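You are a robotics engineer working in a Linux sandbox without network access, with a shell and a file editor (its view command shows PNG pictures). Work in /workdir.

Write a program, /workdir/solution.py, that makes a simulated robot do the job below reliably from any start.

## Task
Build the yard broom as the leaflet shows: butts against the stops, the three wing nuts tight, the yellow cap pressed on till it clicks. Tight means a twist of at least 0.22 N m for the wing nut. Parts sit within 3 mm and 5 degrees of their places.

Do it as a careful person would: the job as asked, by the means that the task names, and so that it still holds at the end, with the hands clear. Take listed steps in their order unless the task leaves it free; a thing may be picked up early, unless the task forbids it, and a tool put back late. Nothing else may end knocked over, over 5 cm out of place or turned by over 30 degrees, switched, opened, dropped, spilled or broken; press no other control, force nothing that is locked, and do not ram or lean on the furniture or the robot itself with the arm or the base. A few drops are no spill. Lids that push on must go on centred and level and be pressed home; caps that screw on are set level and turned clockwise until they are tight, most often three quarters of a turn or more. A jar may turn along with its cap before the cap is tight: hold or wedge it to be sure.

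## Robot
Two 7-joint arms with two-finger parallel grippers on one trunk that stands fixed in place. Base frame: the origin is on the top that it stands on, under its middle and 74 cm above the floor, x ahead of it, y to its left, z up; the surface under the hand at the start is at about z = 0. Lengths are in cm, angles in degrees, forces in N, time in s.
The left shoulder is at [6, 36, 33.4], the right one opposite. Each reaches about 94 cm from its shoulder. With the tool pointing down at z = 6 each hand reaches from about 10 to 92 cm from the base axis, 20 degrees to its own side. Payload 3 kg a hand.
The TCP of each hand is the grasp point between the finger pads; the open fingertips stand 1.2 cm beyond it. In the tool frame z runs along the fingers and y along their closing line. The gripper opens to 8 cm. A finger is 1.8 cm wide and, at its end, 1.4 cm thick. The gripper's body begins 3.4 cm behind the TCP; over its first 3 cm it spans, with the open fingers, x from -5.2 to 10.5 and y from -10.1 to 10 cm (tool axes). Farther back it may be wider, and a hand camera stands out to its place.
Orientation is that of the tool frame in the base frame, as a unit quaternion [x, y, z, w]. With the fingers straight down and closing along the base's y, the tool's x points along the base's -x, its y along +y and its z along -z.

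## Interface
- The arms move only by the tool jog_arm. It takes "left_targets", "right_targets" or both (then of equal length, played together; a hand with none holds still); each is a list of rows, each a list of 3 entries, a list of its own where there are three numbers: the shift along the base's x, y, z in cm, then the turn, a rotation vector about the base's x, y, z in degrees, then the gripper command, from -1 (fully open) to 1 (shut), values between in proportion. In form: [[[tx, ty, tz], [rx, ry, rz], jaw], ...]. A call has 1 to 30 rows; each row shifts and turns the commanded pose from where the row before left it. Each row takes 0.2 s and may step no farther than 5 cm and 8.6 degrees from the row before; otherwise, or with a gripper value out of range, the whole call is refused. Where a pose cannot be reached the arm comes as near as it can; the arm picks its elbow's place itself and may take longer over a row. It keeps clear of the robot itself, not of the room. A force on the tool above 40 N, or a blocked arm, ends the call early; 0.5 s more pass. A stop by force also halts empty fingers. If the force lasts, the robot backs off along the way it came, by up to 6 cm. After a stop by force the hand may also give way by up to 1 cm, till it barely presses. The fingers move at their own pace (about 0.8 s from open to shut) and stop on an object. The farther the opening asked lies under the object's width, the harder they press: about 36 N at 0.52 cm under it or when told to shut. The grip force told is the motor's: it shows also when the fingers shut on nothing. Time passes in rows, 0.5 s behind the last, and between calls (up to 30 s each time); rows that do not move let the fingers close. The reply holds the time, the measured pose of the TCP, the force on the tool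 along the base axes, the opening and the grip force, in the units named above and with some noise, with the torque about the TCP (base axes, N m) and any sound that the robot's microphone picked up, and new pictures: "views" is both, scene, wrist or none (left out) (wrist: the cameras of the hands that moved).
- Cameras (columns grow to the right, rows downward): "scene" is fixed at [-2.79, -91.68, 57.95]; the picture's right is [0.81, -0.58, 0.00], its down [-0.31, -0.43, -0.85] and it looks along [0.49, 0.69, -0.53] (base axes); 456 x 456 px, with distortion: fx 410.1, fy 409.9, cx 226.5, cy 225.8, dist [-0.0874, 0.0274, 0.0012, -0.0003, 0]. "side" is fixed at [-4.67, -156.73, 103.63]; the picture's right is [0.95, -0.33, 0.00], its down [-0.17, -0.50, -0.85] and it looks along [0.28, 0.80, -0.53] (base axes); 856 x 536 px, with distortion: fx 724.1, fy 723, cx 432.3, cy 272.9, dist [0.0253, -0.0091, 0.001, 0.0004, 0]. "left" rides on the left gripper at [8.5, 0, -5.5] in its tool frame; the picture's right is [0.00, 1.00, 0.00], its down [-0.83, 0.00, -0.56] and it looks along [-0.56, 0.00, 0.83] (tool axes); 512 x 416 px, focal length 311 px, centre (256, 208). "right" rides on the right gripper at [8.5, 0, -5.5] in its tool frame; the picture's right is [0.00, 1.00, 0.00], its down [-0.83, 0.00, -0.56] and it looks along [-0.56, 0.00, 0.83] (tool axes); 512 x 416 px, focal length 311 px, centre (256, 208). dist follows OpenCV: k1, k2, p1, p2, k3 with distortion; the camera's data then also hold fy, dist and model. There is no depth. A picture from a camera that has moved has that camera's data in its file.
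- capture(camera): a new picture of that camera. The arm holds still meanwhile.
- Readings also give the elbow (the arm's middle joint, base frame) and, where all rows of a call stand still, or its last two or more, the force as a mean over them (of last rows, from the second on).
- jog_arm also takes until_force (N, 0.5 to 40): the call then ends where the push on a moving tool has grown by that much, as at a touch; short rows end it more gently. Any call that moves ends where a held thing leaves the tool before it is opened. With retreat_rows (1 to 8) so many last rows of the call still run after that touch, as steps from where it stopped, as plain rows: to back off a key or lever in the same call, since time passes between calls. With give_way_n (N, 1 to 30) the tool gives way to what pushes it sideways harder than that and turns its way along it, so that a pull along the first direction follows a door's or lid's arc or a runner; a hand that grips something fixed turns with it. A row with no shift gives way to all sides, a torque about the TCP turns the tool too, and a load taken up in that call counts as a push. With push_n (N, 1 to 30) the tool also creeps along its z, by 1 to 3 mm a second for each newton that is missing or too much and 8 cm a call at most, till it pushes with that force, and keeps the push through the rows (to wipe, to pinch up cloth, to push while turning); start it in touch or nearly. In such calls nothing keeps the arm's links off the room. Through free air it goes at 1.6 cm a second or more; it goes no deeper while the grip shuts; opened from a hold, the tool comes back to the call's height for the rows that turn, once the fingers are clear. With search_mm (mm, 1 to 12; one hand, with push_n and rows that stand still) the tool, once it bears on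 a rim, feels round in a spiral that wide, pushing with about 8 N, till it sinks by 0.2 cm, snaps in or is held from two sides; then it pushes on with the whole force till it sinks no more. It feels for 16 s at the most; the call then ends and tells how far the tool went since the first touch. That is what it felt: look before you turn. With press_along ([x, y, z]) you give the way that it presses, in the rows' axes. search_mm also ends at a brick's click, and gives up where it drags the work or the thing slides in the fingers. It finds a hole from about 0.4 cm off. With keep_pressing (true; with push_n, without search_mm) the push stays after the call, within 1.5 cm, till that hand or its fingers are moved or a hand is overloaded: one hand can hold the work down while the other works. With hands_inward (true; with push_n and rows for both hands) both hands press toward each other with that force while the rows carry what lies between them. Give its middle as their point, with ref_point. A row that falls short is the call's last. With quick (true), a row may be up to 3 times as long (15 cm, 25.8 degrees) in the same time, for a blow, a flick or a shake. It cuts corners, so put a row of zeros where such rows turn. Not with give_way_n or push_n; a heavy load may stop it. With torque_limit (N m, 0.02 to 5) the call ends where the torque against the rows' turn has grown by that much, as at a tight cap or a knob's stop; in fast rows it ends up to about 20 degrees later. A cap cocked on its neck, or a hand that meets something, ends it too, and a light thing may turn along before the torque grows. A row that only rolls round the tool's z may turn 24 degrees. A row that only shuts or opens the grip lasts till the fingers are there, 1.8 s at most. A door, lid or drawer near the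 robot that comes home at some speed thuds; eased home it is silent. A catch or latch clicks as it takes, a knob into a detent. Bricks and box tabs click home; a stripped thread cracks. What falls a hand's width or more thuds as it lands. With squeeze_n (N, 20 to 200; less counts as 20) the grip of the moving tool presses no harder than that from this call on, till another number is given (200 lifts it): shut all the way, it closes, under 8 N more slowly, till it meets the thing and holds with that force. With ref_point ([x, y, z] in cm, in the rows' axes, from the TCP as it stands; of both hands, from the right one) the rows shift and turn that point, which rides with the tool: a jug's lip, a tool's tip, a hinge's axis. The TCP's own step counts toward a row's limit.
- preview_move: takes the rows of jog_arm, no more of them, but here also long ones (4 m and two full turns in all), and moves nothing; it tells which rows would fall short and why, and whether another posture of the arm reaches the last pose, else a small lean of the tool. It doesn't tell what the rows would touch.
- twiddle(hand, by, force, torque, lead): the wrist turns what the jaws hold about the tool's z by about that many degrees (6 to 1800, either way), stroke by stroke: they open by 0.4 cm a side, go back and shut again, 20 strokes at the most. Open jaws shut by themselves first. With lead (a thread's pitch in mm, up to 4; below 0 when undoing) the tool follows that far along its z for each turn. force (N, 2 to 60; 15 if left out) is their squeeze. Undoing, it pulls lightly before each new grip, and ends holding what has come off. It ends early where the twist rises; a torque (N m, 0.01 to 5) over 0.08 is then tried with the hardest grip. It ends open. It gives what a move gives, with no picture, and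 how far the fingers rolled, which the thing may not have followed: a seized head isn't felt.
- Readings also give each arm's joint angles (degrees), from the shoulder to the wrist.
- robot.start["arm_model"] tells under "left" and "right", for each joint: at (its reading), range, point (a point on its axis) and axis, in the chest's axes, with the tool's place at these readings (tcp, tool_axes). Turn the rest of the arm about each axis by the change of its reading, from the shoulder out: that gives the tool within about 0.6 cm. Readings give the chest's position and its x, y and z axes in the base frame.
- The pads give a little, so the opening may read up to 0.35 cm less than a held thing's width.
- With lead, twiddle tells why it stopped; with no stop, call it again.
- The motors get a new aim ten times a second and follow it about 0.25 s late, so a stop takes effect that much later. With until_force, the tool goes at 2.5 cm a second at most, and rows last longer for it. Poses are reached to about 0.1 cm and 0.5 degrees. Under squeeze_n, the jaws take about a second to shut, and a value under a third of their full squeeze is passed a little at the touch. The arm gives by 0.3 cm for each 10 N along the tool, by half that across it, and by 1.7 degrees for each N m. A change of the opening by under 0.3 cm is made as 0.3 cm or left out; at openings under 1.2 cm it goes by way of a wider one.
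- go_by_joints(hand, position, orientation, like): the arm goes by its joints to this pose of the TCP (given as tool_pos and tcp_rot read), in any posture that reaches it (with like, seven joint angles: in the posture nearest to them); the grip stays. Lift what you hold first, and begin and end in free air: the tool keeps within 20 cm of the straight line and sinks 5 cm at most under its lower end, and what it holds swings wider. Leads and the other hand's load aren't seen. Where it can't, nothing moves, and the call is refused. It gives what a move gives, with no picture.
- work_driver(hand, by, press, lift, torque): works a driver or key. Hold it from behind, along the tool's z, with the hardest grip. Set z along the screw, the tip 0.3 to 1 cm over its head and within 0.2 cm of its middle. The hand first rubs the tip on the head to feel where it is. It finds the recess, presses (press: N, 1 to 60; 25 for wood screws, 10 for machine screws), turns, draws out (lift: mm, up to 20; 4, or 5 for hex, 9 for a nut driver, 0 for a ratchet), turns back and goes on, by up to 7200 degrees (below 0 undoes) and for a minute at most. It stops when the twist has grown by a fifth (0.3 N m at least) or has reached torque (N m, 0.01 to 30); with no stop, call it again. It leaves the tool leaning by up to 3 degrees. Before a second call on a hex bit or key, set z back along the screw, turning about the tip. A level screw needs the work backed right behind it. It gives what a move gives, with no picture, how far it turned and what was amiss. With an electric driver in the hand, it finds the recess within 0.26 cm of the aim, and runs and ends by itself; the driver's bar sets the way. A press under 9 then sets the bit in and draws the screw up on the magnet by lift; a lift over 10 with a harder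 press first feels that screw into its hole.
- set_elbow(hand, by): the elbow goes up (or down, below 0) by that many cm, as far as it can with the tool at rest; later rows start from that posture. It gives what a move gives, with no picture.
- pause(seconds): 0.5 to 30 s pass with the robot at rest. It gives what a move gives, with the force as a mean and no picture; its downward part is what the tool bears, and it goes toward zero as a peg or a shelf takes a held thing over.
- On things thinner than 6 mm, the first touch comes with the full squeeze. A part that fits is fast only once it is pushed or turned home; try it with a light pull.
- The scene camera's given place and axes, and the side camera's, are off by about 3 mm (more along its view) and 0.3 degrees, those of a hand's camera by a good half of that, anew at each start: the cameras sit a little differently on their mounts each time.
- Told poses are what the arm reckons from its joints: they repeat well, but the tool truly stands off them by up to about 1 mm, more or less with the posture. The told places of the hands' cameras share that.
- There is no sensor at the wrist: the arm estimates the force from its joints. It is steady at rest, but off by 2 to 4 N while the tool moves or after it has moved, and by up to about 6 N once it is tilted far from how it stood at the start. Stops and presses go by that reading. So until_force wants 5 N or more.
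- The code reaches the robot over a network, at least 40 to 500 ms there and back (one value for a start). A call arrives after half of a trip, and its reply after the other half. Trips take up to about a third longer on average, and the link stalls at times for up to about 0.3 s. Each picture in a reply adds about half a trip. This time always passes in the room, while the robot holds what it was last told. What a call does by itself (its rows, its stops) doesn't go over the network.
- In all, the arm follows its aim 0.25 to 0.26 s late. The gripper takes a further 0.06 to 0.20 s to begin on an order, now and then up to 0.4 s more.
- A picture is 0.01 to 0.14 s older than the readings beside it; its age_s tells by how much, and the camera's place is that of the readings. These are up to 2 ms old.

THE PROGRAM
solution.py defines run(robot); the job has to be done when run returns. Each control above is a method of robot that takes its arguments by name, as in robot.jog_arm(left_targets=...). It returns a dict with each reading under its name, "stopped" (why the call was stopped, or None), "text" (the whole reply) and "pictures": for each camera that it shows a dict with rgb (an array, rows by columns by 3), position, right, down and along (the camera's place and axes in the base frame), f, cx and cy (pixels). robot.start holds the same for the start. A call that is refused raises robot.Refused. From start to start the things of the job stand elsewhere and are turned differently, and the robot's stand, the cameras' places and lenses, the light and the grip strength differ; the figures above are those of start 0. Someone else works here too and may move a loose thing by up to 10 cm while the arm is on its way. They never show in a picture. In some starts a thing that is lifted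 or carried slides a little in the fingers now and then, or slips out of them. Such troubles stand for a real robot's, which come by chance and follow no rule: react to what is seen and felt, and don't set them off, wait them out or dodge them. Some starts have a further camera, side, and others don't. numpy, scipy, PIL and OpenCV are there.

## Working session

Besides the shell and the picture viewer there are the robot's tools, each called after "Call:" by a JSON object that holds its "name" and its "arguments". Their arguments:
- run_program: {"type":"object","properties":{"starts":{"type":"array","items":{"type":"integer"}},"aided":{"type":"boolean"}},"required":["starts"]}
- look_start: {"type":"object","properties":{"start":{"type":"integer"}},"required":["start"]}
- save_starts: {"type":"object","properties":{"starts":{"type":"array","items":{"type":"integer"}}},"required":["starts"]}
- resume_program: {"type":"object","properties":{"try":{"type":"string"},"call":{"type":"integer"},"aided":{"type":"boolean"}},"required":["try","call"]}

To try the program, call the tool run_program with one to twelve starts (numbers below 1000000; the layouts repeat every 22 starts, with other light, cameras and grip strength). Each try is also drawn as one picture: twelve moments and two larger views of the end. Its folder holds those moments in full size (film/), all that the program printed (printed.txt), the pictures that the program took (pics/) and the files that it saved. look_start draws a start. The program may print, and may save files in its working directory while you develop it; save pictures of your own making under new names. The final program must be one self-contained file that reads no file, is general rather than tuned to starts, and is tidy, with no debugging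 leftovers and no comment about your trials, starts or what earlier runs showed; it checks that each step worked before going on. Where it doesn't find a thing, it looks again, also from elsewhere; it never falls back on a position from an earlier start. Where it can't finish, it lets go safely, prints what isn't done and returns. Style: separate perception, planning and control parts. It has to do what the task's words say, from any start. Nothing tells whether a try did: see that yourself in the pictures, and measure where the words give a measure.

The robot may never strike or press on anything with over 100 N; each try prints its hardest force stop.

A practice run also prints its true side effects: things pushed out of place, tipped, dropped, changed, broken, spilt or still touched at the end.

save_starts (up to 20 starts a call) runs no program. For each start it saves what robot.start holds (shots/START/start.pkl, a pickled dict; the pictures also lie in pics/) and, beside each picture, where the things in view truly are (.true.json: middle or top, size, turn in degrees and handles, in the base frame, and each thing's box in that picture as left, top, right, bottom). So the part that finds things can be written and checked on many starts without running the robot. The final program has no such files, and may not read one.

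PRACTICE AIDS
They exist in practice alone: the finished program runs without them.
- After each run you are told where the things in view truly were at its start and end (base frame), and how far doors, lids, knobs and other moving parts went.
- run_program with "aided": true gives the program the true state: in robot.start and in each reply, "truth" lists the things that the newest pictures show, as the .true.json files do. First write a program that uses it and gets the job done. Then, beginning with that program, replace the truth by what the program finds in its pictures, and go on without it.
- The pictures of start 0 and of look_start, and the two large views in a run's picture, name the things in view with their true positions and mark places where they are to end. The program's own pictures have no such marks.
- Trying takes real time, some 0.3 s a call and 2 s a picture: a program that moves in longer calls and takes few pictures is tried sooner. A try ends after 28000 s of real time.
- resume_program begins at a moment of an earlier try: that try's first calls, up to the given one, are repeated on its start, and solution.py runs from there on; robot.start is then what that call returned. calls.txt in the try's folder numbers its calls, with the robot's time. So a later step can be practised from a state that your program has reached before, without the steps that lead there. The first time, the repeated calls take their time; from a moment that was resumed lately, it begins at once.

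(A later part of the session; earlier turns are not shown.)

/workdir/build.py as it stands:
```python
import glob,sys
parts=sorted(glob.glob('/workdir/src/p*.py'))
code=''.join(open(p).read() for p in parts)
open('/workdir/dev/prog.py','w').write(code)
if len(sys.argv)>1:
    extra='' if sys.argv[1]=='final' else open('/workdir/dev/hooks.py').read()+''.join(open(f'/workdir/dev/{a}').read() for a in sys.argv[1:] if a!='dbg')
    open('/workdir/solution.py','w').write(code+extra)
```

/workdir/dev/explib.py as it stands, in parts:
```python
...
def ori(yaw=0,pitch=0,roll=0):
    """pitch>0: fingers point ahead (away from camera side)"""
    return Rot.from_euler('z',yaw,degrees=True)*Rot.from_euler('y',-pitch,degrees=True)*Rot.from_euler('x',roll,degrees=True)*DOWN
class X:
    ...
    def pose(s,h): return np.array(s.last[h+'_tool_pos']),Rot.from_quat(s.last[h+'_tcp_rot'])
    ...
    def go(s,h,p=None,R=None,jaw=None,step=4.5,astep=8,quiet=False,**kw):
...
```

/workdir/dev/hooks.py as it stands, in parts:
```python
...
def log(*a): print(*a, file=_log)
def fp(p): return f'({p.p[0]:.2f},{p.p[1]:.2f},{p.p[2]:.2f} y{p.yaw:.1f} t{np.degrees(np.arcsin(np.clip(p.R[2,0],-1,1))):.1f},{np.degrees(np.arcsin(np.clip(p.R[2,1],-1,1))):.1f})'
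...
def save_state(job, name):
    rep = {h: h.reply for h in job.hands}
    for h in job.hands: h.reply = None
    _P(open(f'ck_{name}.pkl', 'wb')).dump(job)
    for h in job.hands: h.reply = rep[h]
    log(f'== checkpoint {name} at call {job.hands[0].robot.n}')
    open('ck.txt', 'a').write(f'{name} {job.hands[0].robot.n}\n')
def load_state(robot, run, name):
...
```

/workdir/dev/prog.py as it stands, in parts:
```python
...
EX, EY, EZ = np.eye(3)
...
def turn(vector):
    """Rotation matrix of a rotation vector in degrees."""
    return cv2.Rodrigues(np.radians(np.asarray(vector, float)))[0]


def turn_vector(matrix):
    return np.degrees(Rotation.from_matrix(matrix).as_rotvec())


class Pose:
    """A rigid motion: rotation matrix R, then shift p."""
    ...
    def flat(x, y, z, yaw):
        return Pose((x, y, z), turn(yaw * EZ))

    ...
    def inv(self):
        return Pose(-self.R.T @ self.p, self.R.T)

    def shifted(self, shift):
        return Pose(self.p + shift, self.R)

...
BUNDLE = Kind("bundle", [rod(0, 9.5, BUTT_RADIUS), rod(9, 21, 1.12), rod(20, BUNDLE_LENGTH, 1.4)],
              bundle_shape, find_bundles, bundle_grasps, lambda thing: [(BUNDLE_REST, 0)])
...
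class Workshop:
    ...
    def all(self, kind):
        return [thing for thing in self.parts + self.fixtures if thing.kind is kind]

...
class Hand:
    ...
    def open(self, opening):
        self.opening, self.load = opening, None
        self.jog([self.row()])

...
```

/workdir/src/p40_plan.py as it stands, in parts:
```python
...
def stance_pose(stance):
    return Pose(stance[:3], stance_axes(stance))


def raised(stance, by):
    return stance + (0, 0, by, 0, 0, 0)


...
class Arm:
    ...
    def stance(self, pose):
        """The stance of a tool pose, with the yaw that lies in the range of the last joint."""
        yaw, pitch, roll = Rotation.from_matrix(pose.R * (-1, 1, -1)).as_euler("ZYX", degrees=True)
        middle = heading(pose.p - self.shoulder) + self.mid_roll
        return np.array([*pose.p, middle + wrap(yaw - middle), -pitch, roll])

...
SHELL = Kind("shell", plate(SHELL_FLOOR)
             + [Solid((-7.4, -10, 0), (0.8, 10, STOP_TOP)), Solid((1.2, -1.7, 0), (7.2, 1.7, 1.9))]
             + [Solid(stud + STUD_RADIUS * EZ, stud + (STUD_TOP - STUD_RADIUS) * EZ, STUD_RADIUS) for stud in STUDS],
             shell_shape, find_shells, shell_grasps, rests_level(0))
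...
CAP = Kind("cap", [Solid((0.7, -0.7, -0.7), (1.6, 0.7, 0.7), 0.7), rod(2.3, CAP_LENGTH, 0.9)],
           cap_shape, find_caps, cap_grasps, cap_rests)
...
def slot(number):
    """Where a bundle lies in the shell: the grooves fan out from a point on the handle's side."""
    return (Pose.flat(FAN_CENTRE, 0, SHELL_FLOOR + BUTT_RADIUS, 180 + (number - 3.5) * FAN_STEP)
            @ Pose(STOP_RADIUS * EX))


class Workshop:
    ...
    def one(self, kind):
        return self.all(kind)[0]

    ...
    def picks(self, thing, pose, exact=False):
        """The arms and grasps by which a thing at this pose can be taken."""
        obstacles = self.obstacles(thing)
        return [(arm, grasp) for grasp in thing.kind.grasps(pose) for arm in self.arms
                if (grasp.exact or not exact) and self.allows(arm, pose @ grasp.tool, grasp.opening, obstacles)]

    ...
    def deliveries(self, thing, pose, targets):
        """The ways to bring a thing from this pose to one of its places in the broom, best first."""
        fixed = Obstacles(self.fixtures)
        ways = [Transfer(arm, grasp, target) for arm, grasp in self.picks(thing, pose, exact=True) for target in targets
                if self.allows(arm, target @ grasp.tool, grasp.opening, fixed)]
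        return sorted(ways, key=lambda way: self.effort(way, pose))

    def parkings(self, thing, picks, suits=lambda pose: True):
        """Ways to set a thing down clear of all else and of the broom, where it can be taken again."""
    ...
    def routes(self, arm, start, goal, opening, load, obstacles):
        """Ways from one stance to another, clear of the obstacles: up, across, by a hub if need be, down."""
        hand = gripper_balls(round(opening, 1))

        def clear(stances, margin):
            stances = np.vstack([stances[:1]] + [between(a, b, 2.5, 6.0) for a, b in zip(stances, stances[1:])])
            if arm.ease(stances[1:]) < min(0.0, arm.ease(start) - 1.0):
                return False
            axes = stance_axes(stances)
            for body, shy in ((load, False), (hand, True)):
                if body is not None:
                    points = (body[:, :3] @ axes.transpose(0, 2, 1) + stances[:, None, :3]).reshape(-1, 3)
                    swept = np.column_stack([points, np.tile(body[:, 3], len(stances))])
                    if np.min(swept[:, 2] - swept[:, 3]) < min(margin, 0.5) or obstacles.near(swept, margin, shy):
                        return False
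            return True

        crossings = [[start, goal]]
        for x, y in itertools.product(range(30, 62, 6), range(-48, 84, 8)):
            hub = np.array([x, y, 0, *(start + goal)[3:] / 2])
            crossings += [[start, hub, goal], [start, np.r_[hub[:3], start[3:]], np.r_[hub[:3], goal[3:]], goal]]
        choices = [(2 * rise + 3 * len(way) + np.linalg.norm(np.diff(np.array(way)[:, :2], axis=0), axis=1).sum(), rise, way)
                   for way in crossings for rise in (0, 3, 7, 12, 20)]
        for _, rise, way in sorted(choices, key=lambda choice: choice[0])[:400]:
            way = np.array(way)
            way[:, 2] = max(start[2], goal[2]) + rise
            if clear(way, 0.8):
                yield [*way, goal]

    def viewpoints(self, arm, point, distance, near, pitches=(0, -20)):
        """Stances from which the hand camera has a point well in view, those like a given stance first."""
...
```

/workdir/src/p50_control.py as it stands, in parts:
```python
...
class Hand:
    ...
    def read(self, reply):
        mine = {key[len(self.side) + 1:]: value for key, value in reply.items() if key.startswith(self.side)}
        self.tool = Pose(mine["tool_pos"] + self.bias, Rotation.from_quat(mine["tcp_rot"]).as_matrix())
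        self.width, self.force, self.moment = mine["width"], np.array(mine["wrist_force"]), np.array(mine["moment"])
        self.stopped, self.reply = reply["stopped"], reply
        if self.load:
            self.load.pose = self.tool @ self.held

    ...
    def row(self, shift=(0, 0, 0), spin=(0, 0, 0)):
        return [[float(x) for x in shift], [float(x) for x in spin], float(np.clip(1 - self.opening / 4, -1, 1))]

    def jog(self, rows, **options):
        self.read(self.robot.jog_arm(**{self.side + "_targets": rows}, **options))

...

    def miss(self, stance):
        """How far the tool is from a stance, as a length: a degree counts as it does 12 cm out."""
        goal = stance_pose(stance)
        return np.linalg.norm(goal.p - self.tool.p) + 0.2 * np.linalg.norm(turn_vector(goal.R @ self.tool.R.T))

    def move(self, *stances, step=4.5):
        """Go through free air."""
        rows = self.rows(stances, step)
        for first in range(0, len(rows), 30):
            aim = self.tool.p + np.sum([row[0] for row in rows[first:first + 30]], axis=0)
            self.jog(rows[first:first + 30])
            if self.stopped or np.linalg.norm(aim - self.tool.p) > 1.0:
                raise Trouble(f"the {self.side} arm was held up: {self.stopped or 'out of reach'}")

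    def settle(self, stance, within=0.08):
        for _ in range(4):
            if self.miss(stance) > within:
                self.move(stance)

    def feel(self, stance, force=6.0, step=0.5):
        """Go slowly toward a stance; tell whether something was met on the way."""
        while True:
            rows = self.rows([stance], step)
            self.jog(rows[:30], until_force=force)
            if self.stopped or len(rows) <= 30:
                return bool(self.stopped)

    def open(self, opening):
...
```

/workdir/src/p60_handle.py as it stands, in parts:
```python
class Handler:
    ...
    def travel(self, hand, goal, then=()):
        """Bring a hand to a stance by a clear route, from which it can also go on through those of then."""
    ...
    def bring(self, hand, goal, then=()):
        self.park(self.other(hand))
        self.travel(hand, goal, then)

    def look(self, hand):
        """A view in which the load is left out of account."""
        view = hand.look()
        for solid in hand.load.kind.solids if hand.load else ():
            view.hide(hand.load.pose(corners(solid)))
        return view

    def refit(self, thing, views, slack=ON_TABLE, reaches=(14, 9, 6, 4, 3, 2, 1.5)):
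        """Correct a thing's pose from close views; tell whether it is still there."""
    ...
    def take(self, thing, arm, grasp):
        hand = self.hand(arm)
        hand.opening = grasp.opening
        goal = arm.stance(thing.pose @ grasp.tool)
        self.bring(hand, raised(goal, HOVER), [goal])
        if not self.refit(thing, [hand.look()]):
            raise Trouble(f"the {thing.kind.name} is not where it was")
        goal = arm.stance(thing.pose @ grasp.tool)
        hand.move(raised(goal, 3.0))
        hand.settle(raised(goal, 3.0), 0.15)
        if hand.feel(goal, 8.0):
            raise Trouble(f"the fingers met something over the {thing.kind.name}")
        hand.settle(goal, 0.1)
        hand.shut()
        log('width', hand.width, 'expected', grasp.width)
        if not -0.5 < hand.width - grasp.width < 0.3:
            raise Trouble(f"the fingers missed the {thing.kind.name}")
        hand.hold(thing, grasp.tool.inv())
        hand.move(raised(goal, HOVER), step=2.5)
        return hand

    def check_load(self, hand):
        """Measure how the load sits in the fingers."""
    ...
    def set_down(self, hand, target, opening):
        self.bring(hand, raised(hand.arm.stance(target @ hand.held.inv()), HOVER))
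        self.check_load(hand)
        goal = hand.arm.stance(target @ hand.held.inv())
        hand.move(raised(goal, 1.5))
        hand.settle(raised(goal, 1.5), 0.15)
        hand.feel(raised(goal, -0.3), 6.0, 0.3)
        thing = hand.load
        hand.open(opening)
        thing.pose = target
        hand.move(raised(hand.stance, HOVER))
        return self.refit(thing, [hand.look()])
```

```bash
cd /workdir && cat > solution.py <<'E'
import sys,re; sys.path.insert(0,'/workdir/dev')
from explib import *
def run(robot):
    sys.stdout=open('log.txt','w',buffering=1)
    x=X(robot); rng=np.random.default_rng(0)
    x.go('right',[30,-55,42],quiet=True)
    def err(r,tag):
        p,R=x.pose('left'); e=p-x.st['left'][0]; a=np.degrees((R*x.st['left'][1].inv()).as_rotvec())
        print(f"{tag:10s} {r['clock']:.1f}",e,a,r['left_wrist_force'],r['left_moment']); return e
    def rows(rs,tag,**kw):
        r=robot.jog_arm(left_targets=[[list(map(float,a)),list(map(float,b)),-1] for a,b in rs],**kw); x.last=r; return err(r,tag)
    Z=([0,0,0],[0,0,0])
    for k in range(4):
        p=np.array([38,10,16])+rng.uniform(-5,5,3)*(1,1,0.3); R=ori(rng.uniform(-90,60))
        r=x.go('left',p,R,quiet=True); err(r,'arrive')
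        rows([Z],'zero'); rows([Z]*5,'zero5')
        x.last=robot.pause(seconds=3); err(x.last,'pause3')
        # position only integrator
        e=x.pose('left')[0]-p
        for i in range(4):
            c=-e; e=rows([(c,[0,0,0])],'pos'); x.cum=getattr(x,'cum',0)+c
        rows([(-x.cum,[0,0,0])],'undo'); x.cum=0
        # down slowly
        x.st['left'][0]=x.st['left'][0]-(0,0,1); rows([([0,0,-.2],[0,0,0])]*5,'down1')
        x.st['left'][0]=x.st['left'][0]-(0,0,1); rows([([0,0,-.2],[0,0,0])]*5,'down1')
        # dither
        pts=[np.zeros(6)]
        for i in range(14):
            a=0.78**i; s=(-1)**i
            pts+= [np.array([.3,.3,.3,1.5,1.5,1.5])*a*s]*2
        pts.append(np.zeros(6)); d=np.diff(pts,axis=0)
        rows([(v[:3],v[3:]) for v in d],'dither')
        rows([Z],'zero')
        for ax in range(3):
            for i in range(3):
                v=np.zeros(3); v[ax]=0.05; x.st['left'][0]=x.st['left'][0]+v; rows([(v,[0,0,0])],f'step{ax}')
E
```

```text
(no output)
```

Call:
{"name": "run_program", "arguments": {"starts": [2]}}

```text
start 2: the program ran to its end; ended at 122 s after 89 calls; force stops 0; side effects: none; picture: runs/009_start2/film.png
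truly, at the start (base frame, cm): grooved broom shell middle [31.6, 27.9, 2.4], turned -100.0 degrees; broom bundle middle [15.1, -12.5, 1.2], turned -68.0 degrees; broom bundle middle [26.8, -21.0, 1.2], turned -90.0 degrees; broom bundle middle [31.6, -21.0, 1.2], turned -90.0 degrees; broom bundle middle [36.4, -21.0, 1.2], turned -90.0 degrees; broom bundle middle [41.2, -21.0, 1.2], turned -90.0 degrees; broom bundle middle [46.0, -21.0, 1.2], turned -90.0 degrees; broom bundle middle [50.7, -21.6, 1.2], turned -91.0 degrees; broom bundle middle [60.5, -16.3, 1.2], turned -85.0 degrees; broom handle middle [28.5, 13.3, 1.2], turned 179.0 degrees; handle grip middle [69.3, -12.2, 5.5], turned 17.0 degrees; clamp bar middle [55.8, 28.2, 2.2], turned 2.0 degrees; broom head cover middle [62.8, 56.3, 1.1], turned 98.0 degrees; washer middle [49.8, 39.6, 1.8], turned 92.0 degrees; washer middle [50.0, 34.6, 1.8], turned 92.0 degrees; washer middle [50.1, 29.6, 1.8], turned 92.0 degrees
truly, at the end (base frame, cm): grooved broom shell middle [31.6, 27.9, 2.4], turned -100.0 degrees; broom bundle middle [15.1, -12.5, 1.2], turned -68.0 degrees; broom bundle middle [26.8, -21.0, 1.2], turned -90.0 degrees; broom bundle middle [31.6, -21.0, 1.2], turned -90.0 degrees; broom bundle middle [36.4, -21.0, 1.2], turned -90.0 degrees; broom bundle middle [41.2, -21.0, 1.2], turned -90.0 degrees; broom bundle middle [46.0, -21.0, 1.2], turned -90.0 degrees; broom bundle middle [50.7, -21.6, 1.2], turned -91.0 degrees; broom bundle middle [60.5, -16.3, 1.2], turned -85.0 degrees; broom handle middle [28.5, 13.3, 1.2], turned 179.0 degrees; handle grip middle [69.3, -12.2, 5.5], turned 17.0 degrees; clamp bar middle [55.8, 28.2, 2.2], turned 2.0 degrees; broom head cover middle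 [62.8, 56.3, 1.1], turned 98.0 degrees; washer middle [49.8, 39.6, 1.8], turned 92.0 degrees; washer middle [50.0, 34.6, 1.8], turned 92.0 degrees; washer middle [50.1, 29.6, 1.8], turned 92.0 degrees
```

```bash
cd /workdir && cat runs/009_start2/log.txt | cut -c1-130
```

```text
arrive     7.0 [ 0.08 -0.01 -0.07] [0.16 0.   0.28] [-2.3, 0.5, 1.1] [-0.08, -0.39, 0.12]
zero       8.5 [ 0.08 -0.01 -0.06] [0.16 0.   0.28] [-2.4, 0.4, 1.1] [-0.09, -0.38, 0.1]
zero5      10.1 [ 0.08 -0.01 -0.06] [0.16 0.   0.28] [-2.3, 0.6, 1.1] [-0.1, -0.39, 0.1]
pause3     13.6 [ 0.08 -0.01 -0.06] [0.16 0.   0.28] [-2.3, 0.6, 1.0] [-0.1, -0.39, 0.08]
pos        14.4 [-0.06 -0.06  0.03] [0.16 0.   0.28] [-1.9, 0.4, 1.4] [-0.06, -0.31, -0.03]
pos        15.1 [ 0.05  0.09 -0.01] [0.16 0.   0.28] [-1.2, 0.5, 1.5] [-0.08, -0.32, -0.06]
pos        15.9 [-0.03 -0.03 -0.  ] [0.16 0.   0.28] [-1.1, 0.8, 1.3] [-0.1, -0.25, 0.0]
pos        16.6 [-0.02 -0.03 -0.  ] [0.16 0.   0.28] [-1.0, 0.8, 1.3] [-0.1, -0.25, 0.0]
undo       17.4 [ 0.06  0.01 -0.11] [0.16 0.   0.28] [-1.4, 0.9, 0.5] [-0.06, -0.23, 0.03]
down1      18.9 [ 0.02 -0.02 -0.07] [0.16 0.   0.28] [-0.8, 0.4, 0.0] [0.03, -0.06, 0.07]
down1      20.5 [ 0.03 -0.05 -0.05] [0.16 0.   0.28] [-1.8, 0.0, -0.9] [-0.01, -0.35, 0.04]
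dither     26.9 [ 0.03  0.   -0.05] [ 0.09 -0.24 -0.05] [-2.2, 1.3, -0.9] [-0.04, -0.38, -0.09]
zero       27.6 [ 0.03  0.   -0.05] [ 0.09 -0.24 -0.05] [-2.1, 1.2, -0.9] [-0.02, -0.38, -0.08]
step0      28.4 [-0.02  0.   -0.05] [ 0.09 -0.24 -0.05] [-2.1, 1.2, -0.7] [-0.02, -0.37, -0.09]
step0      29.1 [ 0.02 -0.02 -0.06] [ 0.09 -0.24 -0.05] [-1.9, 1.2, -0.7] [0.07, -0.25, -0.14]
step0      29.9 [ 0.07  0.   -0.06] [ 0.09 -0.24 -0.05] [-2.4, 0.8, -0.7] [0.06, -0.27, -0.09]
step1      30.6 [ 0.07 -0.05 -0.06] [ 0.09 -0.24 -0.05] [-2.5, 0.8, -0.7] [0.04, -0.3, -0.09]
step1      31.4 [ 0.02  0.   -0.01] [ 0.   -0.16 -0.05] [-2.3, 1.1, -0.5] [-0.05, -0.27, -0.04]
step1      32.1 [ 0.02 -0.05 -0.02] [ 0.09 -0.24 -0.05] [-2.4, 1.0, -0.4] [-0.04, -0.27, -0.04]
step2      32.9 [ 0.02 -0.05 -0.07] [ 0.09 -0.24 -0.05] [-2.3, 1.1, -0.4] [-0.04, -0.25, -0.05]
step2      33.6 [ 0.04 -0.03 -0.06] [ 0.09 -0.24 -0.05] [-2.6, 0.8, -0.5] [-0.03, -0.31, -0.06]
step2      34.4 [ 0.04 -0.03 -0.12] [ 0.09 -0.24 -0.05] [-2.5, 0.9, -0.6] [-0.03, -0.3, -0.05]
arrive     37.7 [ 0.09  0.03 -0.11] [-0.23 -0.04  0.16] [-1.4, 0.4, -1.8] [0.09, -0.27, -0.19]
zero       38.5 [ 0.09  0.02 -0.13] [-0.23 -0.04  0.03] [-1.2, 0.4, -1.8] [0.1, -0.24, -0.2]
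zero5      40.0 [ 0.09  0.02 -0.12] [-0.23 -0.04  0.03] [-1.4, 0.3, -1.7] [0.1, -0.26, -0.2]
pause3     43.6 [ 0.09  0.02 -0.13] [-0.23 -0.04  0.03] [-1.4, 0.4, -1.7] [0.09, -0.26, -0.19]
pos        44.3 [-0.01 -0.05 -0.02] [-0.23 -0.04  0.03] [-1.7, 0.9, -1.6] [0.17, -0.27, -0.11]
pos        45.1 [0.03 0.03 0.02] [-0.23 -0.04  0.03] [-1.5, 1.3, -1.1] [0.03, -0.24, -0.09]
pos        45.8 [0.03 0.02 0.02] [-0.23 -0.04  0.03] [-1.4, 1.3, -0.9] [0.02, -0.22, -0.1]
pos        46.6 [-0.09 -0.02  0.01] [-0.23 -0.04  0.03] [-1.3, 1.4, -0.7] [-0.05, -0.19, -0.08]
undo       47.3 [ 0.09  0.03 -0.11] [-0.23 -0.04  0.03] [-1.8, 0.9, -0.6] [-0.1, -0.16, 0.07]
down1      48.9 [ 0.08  0.04 -0.1 ] [-0.23 -0.04  0.03] [-1.5, 1.3, -0.2] [-0.1, -0.12, 0.08]
down1      50.4 [ 0.07  0.03 -0.11] [-0.23 -0.04  0.03] [-1.4, -0.1, -0.7] [-0.06, -0.29, 0.11]
dither     56.8 [ 0.12 -0.02 -0.11] [-0.13  0.09 -0.09] [0.7, -0.2, -1.7] [0.06, -0.17, -0.02]
zero       57.5 [ 0.12 -0.02 -0.11] [-0.13  0.09 -0.09] [0.9, -0.1, -1.6] [0.06, -0.14, -0.01]
step0      58.3 [ 0.07 -0.02 -0.11] [-0.13  0.09 -0.09] [0.8, -0.2, -1.7] [0.06, -0.15, -0.02]
step0      59.0 [ 0.11  0.01 -0.09] [-0.13  0.09 -0.09] [0.8, -0.2, -1.8] [0.01, -0.25, 0.01]
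step0      59.8 [ 0.05  0.01 -0.1 ] [-0.13  0.09 -0.09] [0.8, -0.2, -1.8] [0.0, -0.25, 0.0]
step1      60.5 [ 0.05 -0.04 -0.09] [-0.13  0.09 -0.09] [0.7, -0.2, -1.8] [0.01, -0.25, 0.0]
step1      61.3 [ 0.11  0.06 -0.11] [-0.13  0.09 -0.09] [0.7, -0.4, -2.0] [0.05, -0.25, -0.06]
step1      62.0 [ 0.11  0.   -0.11] [-0.13  0.09 -0.09] [0.7, -0.4, -2.0] [0.05, -0.23, -0.06]
step2      62.8 [ 0.11  0.   -0.16] [-0.13  0.09 -0.09] [0.7, -0.2, -2.0] [0.03, -0.25, -0.07]
step2      63.5 [ 0.1  0.  -0.1] [-0.13  0.09 -0.09] [0.9, -0.1, -1.8] [0.04, -0.1, -0.14]
step2      64.3 [ 0.1   0.   -0.15] [-0.13  0.09 -0.09] [0.7, 0.0, -1.8] [0.02, -0.13, -0.12]
arrive     67.6 [ 0.11  0.03 -0.09] [ 0.16 -0.16 -0.09] [-1.3, 1.7, -1.9] [-0.08, -0.08, -0.09]
zero       68.4 [ 0.15  0.07 -0.07] [ 0.24 -0.08  0.24] [-1.4, 2.0, -1.7] [-0.14, -0.06, -0.11]
zero5      69.9 [ 0.15  0.07 -0.08] [ 0.24 -0.08  0.24] [-1.5, 2.0, -1.7] [-0.14, -0.05, -0.12]
pause3     73.6 [ 0.15  0.07 -0.08] [ 0.24 -0.08  0.24] [-1.3, 2.0, -1.6] [-0.14, -0.04, -0.11]
pos        74.3 [-0.02 -0.   -0.04] [ 0.24 -0.08  0.24] [-1.6, 1.4, -1.5] [-0.13, -0.18, -0.11]
pos        75.1 [ 0.   -0.    0.07] [ 0.08 -0.08  0.24] [-1.7, 1.1, -1.2] [-0.12, -0.24, -0.21]
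pos        75.8 [ 0.01  0.02 -0.06] [ 0.24 -0.08  0.24] [-1.8, 1.2, -1.0] [-0.16, -0.12, -0.06]
pos        76.6 [-0.01  0.01  0.05] [ 0.08 -0.08  0.24] [-2.1, 1.2, -1.1] [-0.11, -0.11, -0.03]
undo       77.3 [ 0.18  0.11 -0.04] [ 0.24 -0.08  0.24] [-2.3, 0.9, -0.4] [-0.18, -0.35, -0.09]
down1      78.9 [ 0.19  0.09 -0.13] [ 0.24 -0.08  0.24] [-1.4, 2.3, -0.1] [-0.2, -0.16, 0.07]
down1      80.4 [ 0.16  0.06 -0.05] [ 0.24 -0.08  0.24] [0.0, 2.8, -0.9] [-0.27, -0.04, 0.0]
dither     86.8 [ 0.16  0.06 -0.03] [-0.08  0.08 -0.09] [-1.0, 0.0, -0.7] [-0.07, -0.16, -0.12]
zero       87.5 [ 0.16  0.06 -0.03] [-0.08  0.08 -0.09] [-0.9, 0.0, -0.4] [-0.07, -0.14, -0.12]
step0      88.3 [ 0.11  0.06 -0.03] [-0.08  0.08 -0.09] [-1.0, 0.0, -0.4] [-0.07, -0.16, -0.12]
step0      89.0 [ 0.15  0.11 -0.03] [-0.08  0.08 -0.09] [-1.0, 0.1, -0.4] [-0.08, -0.11, -0.04]
step0      89.8 [ 0.09  0.11 -0.03] [-0.08  0.08 -0.09] [-1.0, 0.1, -0.4] [-0.07, -0.12, -0.04]
step1      90.5 [ 0.18  0.12 -0.05] [-0.08  0.08 -0.09] [-1.4, 0.2, -0.4] [-0.02, -0.15, 0.02]
step1      91.3 [ 0.18  0.07 -0.05] [-0.08  0.08 -0.09] [-1.3, 0.3, -0.4] [-0.03, -0.15, 0.03]
step1      92.1 [ 0.15  0.1  -0.04] [-0.16 -0.   -0.09] [-1.2, 0.4, -0.4] [0.02, -0.18, -0.01]
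step2      92.8 [ 0.15  0.09 -0.09] [-0.08  0.08 -0.09] [-1.3, 0.3, -0.6] [0.02, -0.19, -0.01]
step2      93.6 [ 0.13  0.1  -0.04] [-0.16 -0.   -0.09] [-1.2, 0.8, -1.2] [-0.06, -0.14, -0.04]
step2      94.3 [ 0.12  0.1  -0.11] [-0.08  0.08 -0.09] [-1.1, 0.9, -1.1] [-0.09, -0.13, -0.05]
arrive     95.9 [ 0.2   0.04 -0.11] [0.22 0.13 0.05] [-2.1, 0.3, -0.7] [0.08, -0.22, 0.09]
zero       96.7 [ 0.2   0.07 -0.1 ] [0.16 0.04 0.05] [-2.0, 0.1, -0.7] [0.1, -0.22, 0.1]
zero5      98.2 [ 0.2   0.07 -0.1 ] [0.16 0.04 0.05] [-2.0, 0.2, -0.7] [0.1, -0.22, 0.09]
pause3     101.8 [ 0.2   0.07 -0.1 ] [0.16 0.04 0.05] [-2.1, 0.2, -0.5] [0.08, -0.21, 0.08]
pos        102.5 [-0.05 -0.03  0.06] [0.16 0.04 0.05] [-1.4, -0.8, -0.8] [0.15, -0.04, -0.04]
pos        103.3 [ 0.04  0.03 -0.06] [0.16 0.04 0.05] [-1.6, -1.4, -0.5] [0.21, -0.1, -0.11]
pos        104.0 [-0.    0.01  0.04] [0.16 0.04 0.05] [-1.1, -1.2, -0.3] [0.27, -0.1, -0.12]
pos        104.8 [0.01 0.02 0.04] [0.16 0.04 0.05] [-0.9, -0.9, -0.4] [0.19, -0.05, -0.07]
undo       105.5 [ 0.21  0.09 -0.07] [0.16 0.04 0.05] [-1.4, -0.3, 0.0] [0.18, -0.11, 0.09]
down1      107.1 [ 0.21  0.1  -0.02] [0.16 0.04 0.05] [-1.6, 0.4, 0.1] [0.17, -0.14, 0.09]
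down1      108.6 [ 0.2   0.12 -0.03] [0.16 0.04 0.05] [-1.7, 0.5, 0.2] [0.08, -0.2, 0.08]
dither     115.0 [ 0.2   0.11 -0.01] [-0.02 -0.26 -0.1 ] [-1.0, 0.8, -0.4] [-0.06, -0.28, -0.21]
zero       115.7 [ 0.2   0.11 -0.01] [-0.02 -0.26 -0.1 ] [-0.8, 0.7, -0.4] [-0.06, -0.28, -0.19]
step0      116.5 [ 0.15  0.11 -0.01] [-0.02 -0.26 -0.1 ] [-0.7, 0.7, -0.3] [-0.07, -0.26, -0.21]
step0      117.2 [ 0.1   0.11 -0.01] [-0.02 -0.26 -0.1 ] [-0.9, 0.8, -0.4] [-0.05, -0.28, -0.2]
step0      118.0 [ 0.13  0.15 -0.02] [-0.02 -0.26 -0.1 ] [-1.0, 0.8, -0.4] [-0.12, -0.21, -0.21]
step1      118.7 [ 0.12  0.09 -0.02] [-0.02 -0.26 -0.1 ] [-1.1, 0.8, -0.5] [-0.12, -0.22, -0.21]
step1      119.5 [ 0.12  0.04 -0.02] [-0.02 -0.26 -0.1 ] [-1.0, 0.9, -0.5] [-0.13, -0.22, -0.21]
step1      120.2 [ 0.19  0.12 -0.02] [-0.02 -0.26 -0.1 ] [-1.0, 0.6, -0.2] [-0.14, -0.24, -0.17]
step2      121.0 [ 0.19  0.12 -0.07] [-0.02 -0.26 -0.1 ] [-1.1, 0.6, -0.2] [-0.15, -0.23, -0.16]
step2      121.7 [ 0.18  0.13 -0.05] [-0.02 -0.26 -0.1 ] [-1.2, 0.6, 0.1] [-0.19, -0.24, -0.12]
step2      122.5 [ 0.18  0.13 -0.1 ] [-0.02 -0.26 -0.1 ] [-1.2, 0.6, -0.1] [-0.2, -0.24, -0.13]
```

```bash
cd /workdir && python3 - <<'E'
p='src/p40_plan.py'; s=open(p).read()
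s=s.replace('''        choices = [(2 * rise + 3 * len(way) + np.linalg.norm(np.diff(np.array(way)[:, :2], axis=0), axis=1).sum(), rise, way)
                   for way in crossings for rise in (0, 3, 7, 12, 20)]
        for _, rise, way in sorted(choices, key=lambda choice: choice[0])[:400]:
            way = np.array(way)
            way[:, 2] = max(start[2], goal[2]) + rise
''','''        choices = [(rise + 3 * len(way) + np.linalg.norm(np.diff(np.array(way)[:, :2], axis=0), axis=1).sum(), rise, way)
                   for way in crossings for rise in (0, 3, 7, 12, 20, 30)]
        for _, rise, way in sorted(choices, key=lambda choice: choice[0])[:400]:
            way = np.array(way)
            way[:, 2] = np.maximum(way[:, 2], min(start[2], goal[2]) + rise)
''')
open(p,'w').write(s)
p='src/p50_control.py'; s=open(p).read()
a=s.index('    def miss(self'); b=s.index('    def move(self')
s=s[:a]+s[b:]
a=s.index('    def settle(self'); b=s.index('    def feel(self')
s=s[:a]+'''    def settle(self, stance, within=0.12):
        """Take out what is left of the way to a stance, in steps small enough not to overshoot."""
        goal = stance_pose(stance)
        for _ in range(6):
            shift, spin = goal.p - self.tool.p, turn_vector(goal.R @ self.tool.R.T)
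            spin *= np.abs(spin) > np.array([8, 8, 4]) * within
            if np.linalg.norm(shift * (1, 1, 0.5)) < within and not spin.any():
                return
            self.jog([self.row(0.7 * shift, 0.7 * spin)])

'''+s[b:]
s=s.replace('''        while True:
            rows = self.rows([stance], step)
            self.jog(rows[:30], until_force=force)
            if self.stopped or len(rows) <= 30:
                return bool(self.stopped)
''','''        self.jog(self.rows([stance], max(step, np.linalg.norm(stance[:3] - self.tool.p) / 29)), until_force=force)
        return bool(self.stopped)

    def sink(self, depth, force=6.0, step=0.3):
        """Go straight down; tell whether something was met on the way."""
        count = min(int(np.ceil(depth / step)), 30)
        self.jog([self.row(-depth / count * EZ)] * count, until_force=force)
        return bool(self.stopped)
''')
open(p,'w').write(s)
p='src/p60_handle.py'; s=open(p).read()
s=s.replace('''        hand.settle(raised(goal, 3.0), 0.15)
        if hand.feel(goal, 8.0):''','''        hand.settle(raised(goal, 3.0))
        if hand.sink(hand.tool.p[2] - goal[2], 8.0, 0.5):''').replace("        hand.settle(goal, 0.1)\n","")
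s=s.replace('''        hand.settle(raised(goal, 1.5), 0.15)
        hand.feel(raised(goal, -0.3), 6.0, 0.3)''','''        hand.settle(raised(goal, 1.5))
        hand.sink(1.8)''')
open(p,'w').write(s)
E
cat > dev/e2.py <<'E'
def lay(job,b,k,s=16,drop=1.8,pitch=0,gap=0.1):
    w=job.shop; sh=w.one(SHELL)
    ways=[x for x in w.deliveries(b,b.pose,[sh.pose@slot(k).shifted(drop*EZ)])]
    way=ways[0]; hand=job.take(b,way.arm,way.grasp)
    T=sh.pose@slot(k)@Pose(gap*EX)
    T=T@Pose(R=turn(-pitch*EY)) if pitch else T.shifted(drop*EZ)
    job.bring(hand,raised(hand.arm.stance(T@hand.held.inv()),5))
    job.check_load(hand)
    goal=hand.arm.stance(T@hand.held.inv())
    hand.move(raised(goal,1.5)); hand.settle(raised(goal,1.5),0.07)
    log('touch',hand.sink(hand.tool.p[2]-goal[2]))
    hand.open(hand.width+0.9); b.pose=sh.pose@slot(k); b.fitted=True
    hand.move(raised(hand.stance,5))
    st=w.viewpoints(hand.arm,sh.pose((-2,0,2)),20,hand.stance)[0]; job.travel(hand,st)
    v=hand.look(); job.refit(sh,[v]); job.refit(b,[v],(1,1,0.2,1,1,2))
    log('SEAT',k,fp((sh.pose@slot(k)).inv()@b.pose))
def run(robot):
    job=load_state(robot,'008_start2','handle'); w=job.shop
    try:
        c=w.one(CAP)
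        way=next(w.parkings(c,w.picks(c,c.pose))); log('park',fp(way.target))
        hand=job.take(c,way.arm,way.grasp); job.set_down(hand,way.target,way.grasp.opening)
        s=w.one(SHELL)
        way=w.deliveries(s,s.pose,[w.site])[0]
        w.site=Pose.flat(35,22,0,90); way=way._replace(target=w.site)
        hand=job.take(s,way.arm,way.grasp); job.set_down(hand,way.target,way.grasp.opening)
        save_state(job,'shell')
    except Exception: traceback.print_exc(file=_log); traceback.print_exc()
E
python3 build.py e2.py
```

```text
(no output)
```

Call:
{"name": "resume_program", "arguments": {"try": "008_start2", "call": 44}}

```text
start 2: the program ran to its end; ended at 119 s after 33 calls; force stops 0; side effects: none; picture: runs/010_start2/film.png
truly, at the start (base frame, cm): grooved broom shell middle [31.6, 27.9, 2.4], turned -100.0 degrees; broom bundle middle [15.1, -12.5, 1.2], turned -68.0 degrees; broom bundle middle [26.8, -21.0, 1.2], turned -90.0 degrees; broom bundle middle [31.6, -21.0, 1.2], turned -90.0 degrees; broom bundle middle [36.4, -21.0, 1.2], turned -90.0 degrees; broom bundle middle [41.2, -21.0, 1.2], turned -90.0 degrees; broom bundle middle [46.0, -21.0, 1.2], turned -90.0 degrees; broom bundle middle [50.7, -21.6, 1.2], turned -91.0 degrees; broom bundle middle [60.5, -16.3, 1.2], turned -85.0 degrees; broom handle middle [28.5, 13.3, 1.2], turned 179.0 degrees; handle grip middle [69.3, -12.2, 5.5], turned 17.0 degrees; clamp bar middle [55.8, 28.2, 2.2], turned 2.0 degrees; broom head cover middle [62.8, 56.3, 1.1], turned 98.0 degrees; washer middle [49.8, 39.6, 1.8], turned 92.0 degrees; washer middle [50.0, 34.6, 1.8], turned 92.0 degrees; washer middle [50.1, 29.6, 1.8], turned 92.0 degrees
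truly, at the end (base frame, cm): grooved broom shell middle [35.1, 21.9, 2.4], turned 90.0 degrees; broom bundle middle [15.1, -12.5, 1.2], turned -68.0 degrees; broom bundle middle [26.8, -21.0, 1.2], turned -90.0 degrees; broom bundle middle [31.6, -21.0, 1.2], turned -90.0 degrees; broom bundle middle [36.4, -21.0, 1.2], turned -90.0 degrees; broom bundle middle [41.2, -21.0, 1.2], turned -90.0 degrees; broom bundle middle [46.0, -21.0, 1.2], turned -90.0 degrees; broom bundle middle [50.7, -21.6, 1.2], turned -91.0 degrees; broom bundle middle [60.5, -16.3, 1.2], turned -85.0 degrees; broom handle middle [23.7, 56.9, 1.2], turned -150.0 degrees; handle grip middle [69.3, -12.2, 5.5], turned 17.0 degrees; clamp bar middle [55.8, 28.2, 2.2], turned 2.0 degrees; broom head cover middle [62.8, 56.3, 1.1], turned 98.0 degrees; washer middle [49.8, 39.6, 1.8], turned 92.0 degrees; washer middle [50.0, 34.6, 1.8], turned 92.0 degrees; washer middle [50.1, 29.6, 1.8], turned 92.0 degrees
```

```bash
cd /workdir && cat runs/010_start2/log.txt | cut -c1-170; tail -3 runs/010_start2/calls.txt; ls runs/010_start2
```

```text
park (52.13,7.89,1.40 y135.4 t0.0,0.0)
  #46 70.3 L17 [38.15  3.63  8.54] [-44.9   0.    0.3] F[-2.   1.4 -0.8] Mz-0.02 w4.32 g0.1   
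  #47 71.1 L1 [38.16  3.66  8.55] [-44.8   0.    0.3] F[-1.8  1.3 -0.7] Mz-0.02 w4.32 g0.1 {'views': 'wrist'}  
refit cap (39.22,2.83,1.40 y135.4 t0.0,0.0) -> (39.24,3.03,1.40 y136.2 t0.0,0.0) 0.93 44
  #48 71.9 L1 [38.24  3.85  4.55] [-43.8  -0.1  -0.3] F[-2.5  1.1 -0.6] Mz0.01 w4.32 g0.1   
  #49 73.8 L7 [38.18  3.81  1.58] [-43.8  -0.1  -0.3] F[-0.7  0.  -0.8] Mz0.14 w4.32 g0.0 {'until_force': 8.0}  
  #50 75.5 L1 [38.18  3.82  1.58] [-43.8  -0.1  -0.3] F[-0.8  0.1 -0.8] Mz0.14 w2.67 g26.2   
width 2.67 expected 2.8
  #51 76.6 L3 [38.16  3.92  8.53] [-43.8   0.2   0.1] F[-1.7 -0.1 -1.4] Mz0.05 w2.67 g26.1   
  #53 78.6 L6 [51.14  8.8   8.52] [-44.4  -0.    0.1] F[-0.1  1.2 -1.2] Mz-0.01 w2.67 g25.8   
  #54 79.3 L1 [51.12  8.78  8.53] [-44.4  -0.    0. ] F[-0.1  1.3 -1.1] Mz-0.04 w2.67 g25.8 {'views': 'wrist'}  
in hand cap [-0.16  0.    0.07] [-0.    0.69  0.  ] 0.94 16
  #55 80.3 L2 [51.04  8.84  3.06] [-44.4   0.6  -0.1] F[ 0.2  2.2 -0.5] Mz0.02 w2.67 g25.6   
  #56 82.4 L6 [50.96  8.8   1.58] [-44.4   0.4  -0.2] F[0.2 0.1 0.4] Mz0.17 w2.67 g26.1 {'until_force': 6.0} stopped in row 6 (left hand): the force on the tool changed b
  #57 83.3 L1 [50.96  8.8   1.57] [-44.4   0.4  -0.2] F[ 0.6  0.3 -0.1] Mz0.17 w4.19 g0.0   
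  #58 84.3 L2 [50.97  8.83  8.57] [-44.4   0.4  -0.2] F[-1.2  0.1 -0.7] Mz-0.04 w4.19 g0.0   
  #59 85.1 L1 [50.96  8.83  8.57] [-44.4   0.4  -0.2] F[-1.3  0.1 -0.9] Mz-0.05 w4.19 g0.0 {'views': 'wrist'}  
refit cap (52.13,7.89,1.40 y135.4 t0.0,0.0) -> (52.02,8.00,1.40 y135.9 t0.0,0.0) 0.91 44
  #61 88.7 L15 [30.39 56.55 42.01] [39.6  0.3  0.1] F[ 0.7 -0.4 -0.3] Mz0.04 w4.19 g0.0   
  #63 96.5 R30 [30.32  3.56 17.22] [-179.5    0.2   -0.2] F[-1.3 -1.3  0.7] Mz0.1 w5.0 g0.1   
  #64 99.2 R11 [31.54 25.66  8.79] [-100.     0.3    0. ] F[ 0.  -1.4  1.1] Mz-0.05 w5.0 g0.1   
  #65 100.0 R1 [31.51 25.66  8.79] [-100.1    0.3    0. ] F[ 0.  -1.7  0.8] Mz-0.07 w5.0 g0.0 {'views': 'wrist'}  
refit shell (31.84,28.12,0.00 y-100.0 t0.0,0.0) -> (31.67,27.84,-0.00 y-100.3 t0.0,0.0) 0.84 146
  #66 101.0 R1 [31.28 25.62  4.97] [-100.1   -0.3   -0.2] F[-0.5  0.2 -1.1] Mz0.02 w5.0 g0.1   
  #67 102.9 R7 [31.25 25.53  1.93] [-100.1   -0.3   -0.2] F[2.  0.8 2.5] Mz-0.02 w5.0 g0.0 {'until_force': 8.0}  
  #68 104.6 R1 [31.3  25.55  1.94] [-100.1   -0.3   -0.2] F[1.1 0.6 2.3] Mz0.03 w3.4 g25.8   
width 3.4 expected 3.34
  #69 106.5 R3 [31.16 25.81  8.98] [-100.2    0.4    0.1] F[ 1.2 -0.1 -2. ] Mz0.05 w3.4 g25.1   
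  #71 111.9 R24 [34.87 24.24  8.91] [90.2 -0.4  0.1] F[-1.5  0.4 -1.4] Mz0.0 w3.4 g25.6   
  #72 113.4 R1 [34.87 24.25  8.95] [89.8 -0.2  0.1] F[ 1.1 -0.4 -0.4] Mz0.03 w3.4 g26.0 {'views': 'wrist'}  
in hand shell [-0.08  0.01  0.01] [-0.07 -0.49  0.13] 0.78 79
  #73 114.4 R2 [35.07 24.25  3.44] [90.3 -0.4 -0.2] F[ 0.1 -0.8 -1.8] Mz0.1 w3.4 g25.8   
  #74 116.4 R6 [35.07 24.25  1.94] [90.3 -0.6 -0.1] F[1.4 0.3 0.8] Mz0.12 w3.4 g25.7 {'until_force': 6.0} stopped in row 6 (right hand): the force on the tool changed by 
  #75 117.5 R1 [35.07 24.26  1.95] [90.3 -0.6 -0.1] F[ 0.9 -0.6  2.9] Mz0.07 w5.0 g0.0   
  #76 118.5 R2 [35.1  24.2   8.87] [90.3 -0.5 -0.2] F[-1.   0.1 -0.8] Mz-0.06 w5.0 g0.1   
  #77 119.2 R1 [35.09 24.2   8.93] [90.3 -0.6 -0.1] F[ 0.6  0.2 -0.6] Mz-0.12 w5.0 g0.1 {'views': 'wrist'}  
refit shell (35.00,22.00,0.00 y90.0 t0.0,0.0) -> (35.12,21.92,0.00 y90.3 t0.0,0.0) 0.88 146
== checkpoint shell at call 77
75 117.5 s jog_arm
76 118.5 s jog_arm
77 119.2 s jog_arm
calls.txt
ck.txt
ck_shell.pkl
film
film.png
log.txt
pics
printed.txt
solution.py
v0047.pkl
v0054.pkl
v0059.pkl
v0065.pkl
v0072.pkl
v0077.pkl
```

```bash
cd /workdir && python3 - <<'E'
s=open('dev/e2.py').read()
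s=s[:s.index('def run')]+'''def run(robot):
    job=load_state(robot,'010_start2','shell'); w=job.shop
    try:
        c=w.one(CAP)
        B=sorted(w.all(BUNDLE),key=lambda b:b.pose.p[0])
        for i,k,pitch in ((5,7,0),(4,6,0),(3,5,6.5),(2,4,6.5)):
            lay(job,B[i],k,pitch=pitch)
            save_state(job,f'b{k}')
    except Exception: traceback.print_exc(file=_log); traceback.print_exc()
'''
open('dev/e2.py','w').write(s)
E
python3 build.py e2.py
```

```text
(no output)
```

Call:
{"name": "resume_program", "arguments": {"try": "010_start2", "call": 77}}

```text
start 2: the program ran to its end; ended at 176 s after 46 calls; force stops 0; side effects: yb bundle4 is still touched; picture: runs/011_start2/film.png
truly, at the start (base frame, cm): grooved broom shell middle [31.6, 27.9, 2.4], turned -100.0 degrees; broom bundle middle [15.1, -12.5, 1.2], turned -68.0 degrees; broom bundle middle [26.8, -21.0, 1.2], turned -90.0 degrees; broom bundle middle [31.6, -21.0, 1.2], turned -90.0 degrees; broom bundle middle [36.4, -21.0, 1.2], turned -90.0 degrees; broom bundle middle [41.2, -21.0, 1.2], turned -90.0 degrees; broom bundle middle [46.0, -21.0, 1.2], turned -90.0 degrees; broom bundle middle [50.7, -21.6, 1.2], turned -91.0 degrees; broom bundle middle [60.5, -16.3, 1.2], turned -85.0 degrees; broom handle middle [28.5, 13.3, 1.2], turned 179.0 degrees; handle grip middle [69.3, -12.2, 5.5], turned 17.0 degrees; clamp bar middle [55.8, 28.2, 2.2], turned 2.0 degrees; broom head cover middle [62.8, 56.3, 1.1], turned 98.0 degrees; washer middle [49.8, 39.6, 1.8], turned 92.0 degrees; washer middle [50.0, 34.6, 1.8], turned 92.0 degrees; washer middle [50.1, 29.6, 1.8], turned 92.0 degrees
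truly, at the end (base frame, cm): grooved broom shell middle [35.2, 21.9, 2.4], turned 91.0 degrees; broom bundle middle [15.1, -12.5, 1.2], turned -68.0 degrees; broom bundle middle [26.8, -21.0, 1.2], turned -90.0 degrees; broom bundle middle [31.6, -21.0, 1.2], turned -90.0 degrees; broom bundle middle [39.8, 4.7, 8.4], turned -88.0 degrees; broom bundle middle [42.6, 4.5, 1.5], turned -84.0 degrees; broom bundle middle [46.4, 5.3, 2.3], turned 36.0 degrees; broom bundle middle [51.3, -21.6, 1.2], turned -92.0 degrees; broom bundle middle [60.5, -16.3, 1.2], turned -85.0 degrees; broom handle middle [23.7, 56.9, 1.2], turned -150.0 degrees; handle grip middle [69.3, -12.2, 5.5], turned 17.0 degrees; clamp bar middle [55.8, 28.2, 2.2], turned 2.0 degrees; broom head cover middle [62.8, 56.3, 1.1], turned 98.0 degrees; hanging cap middle [50.3, 9.4, 1.4], turned -133.0 degrees; wing nut middle [50.2, 25.1, 1.8], turned 2.0 degrees; wing nut middle [50.8, 17.0, 1.5], turned -164.0 degrees
Traceback (most recent call last):
  File "solution.py", line 1473, in run
    lay(job,B[i],k,pitch=pitch)
    ~~~^^^^^^^^^^^^^^^^^^^^^^^^
  File "solution.py", line 1458, in lay
    job.check_load(hand)
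    ~~~~~~~~~~~~~~^^^^^^
  File "solution.py", line 1376, in check_load
    raise Trouble(f"the {hand.load.kind.name} is not in the fingers as it was taken")
<run_path>.Trouble: the bundle is not in the fingers as it was taken
```

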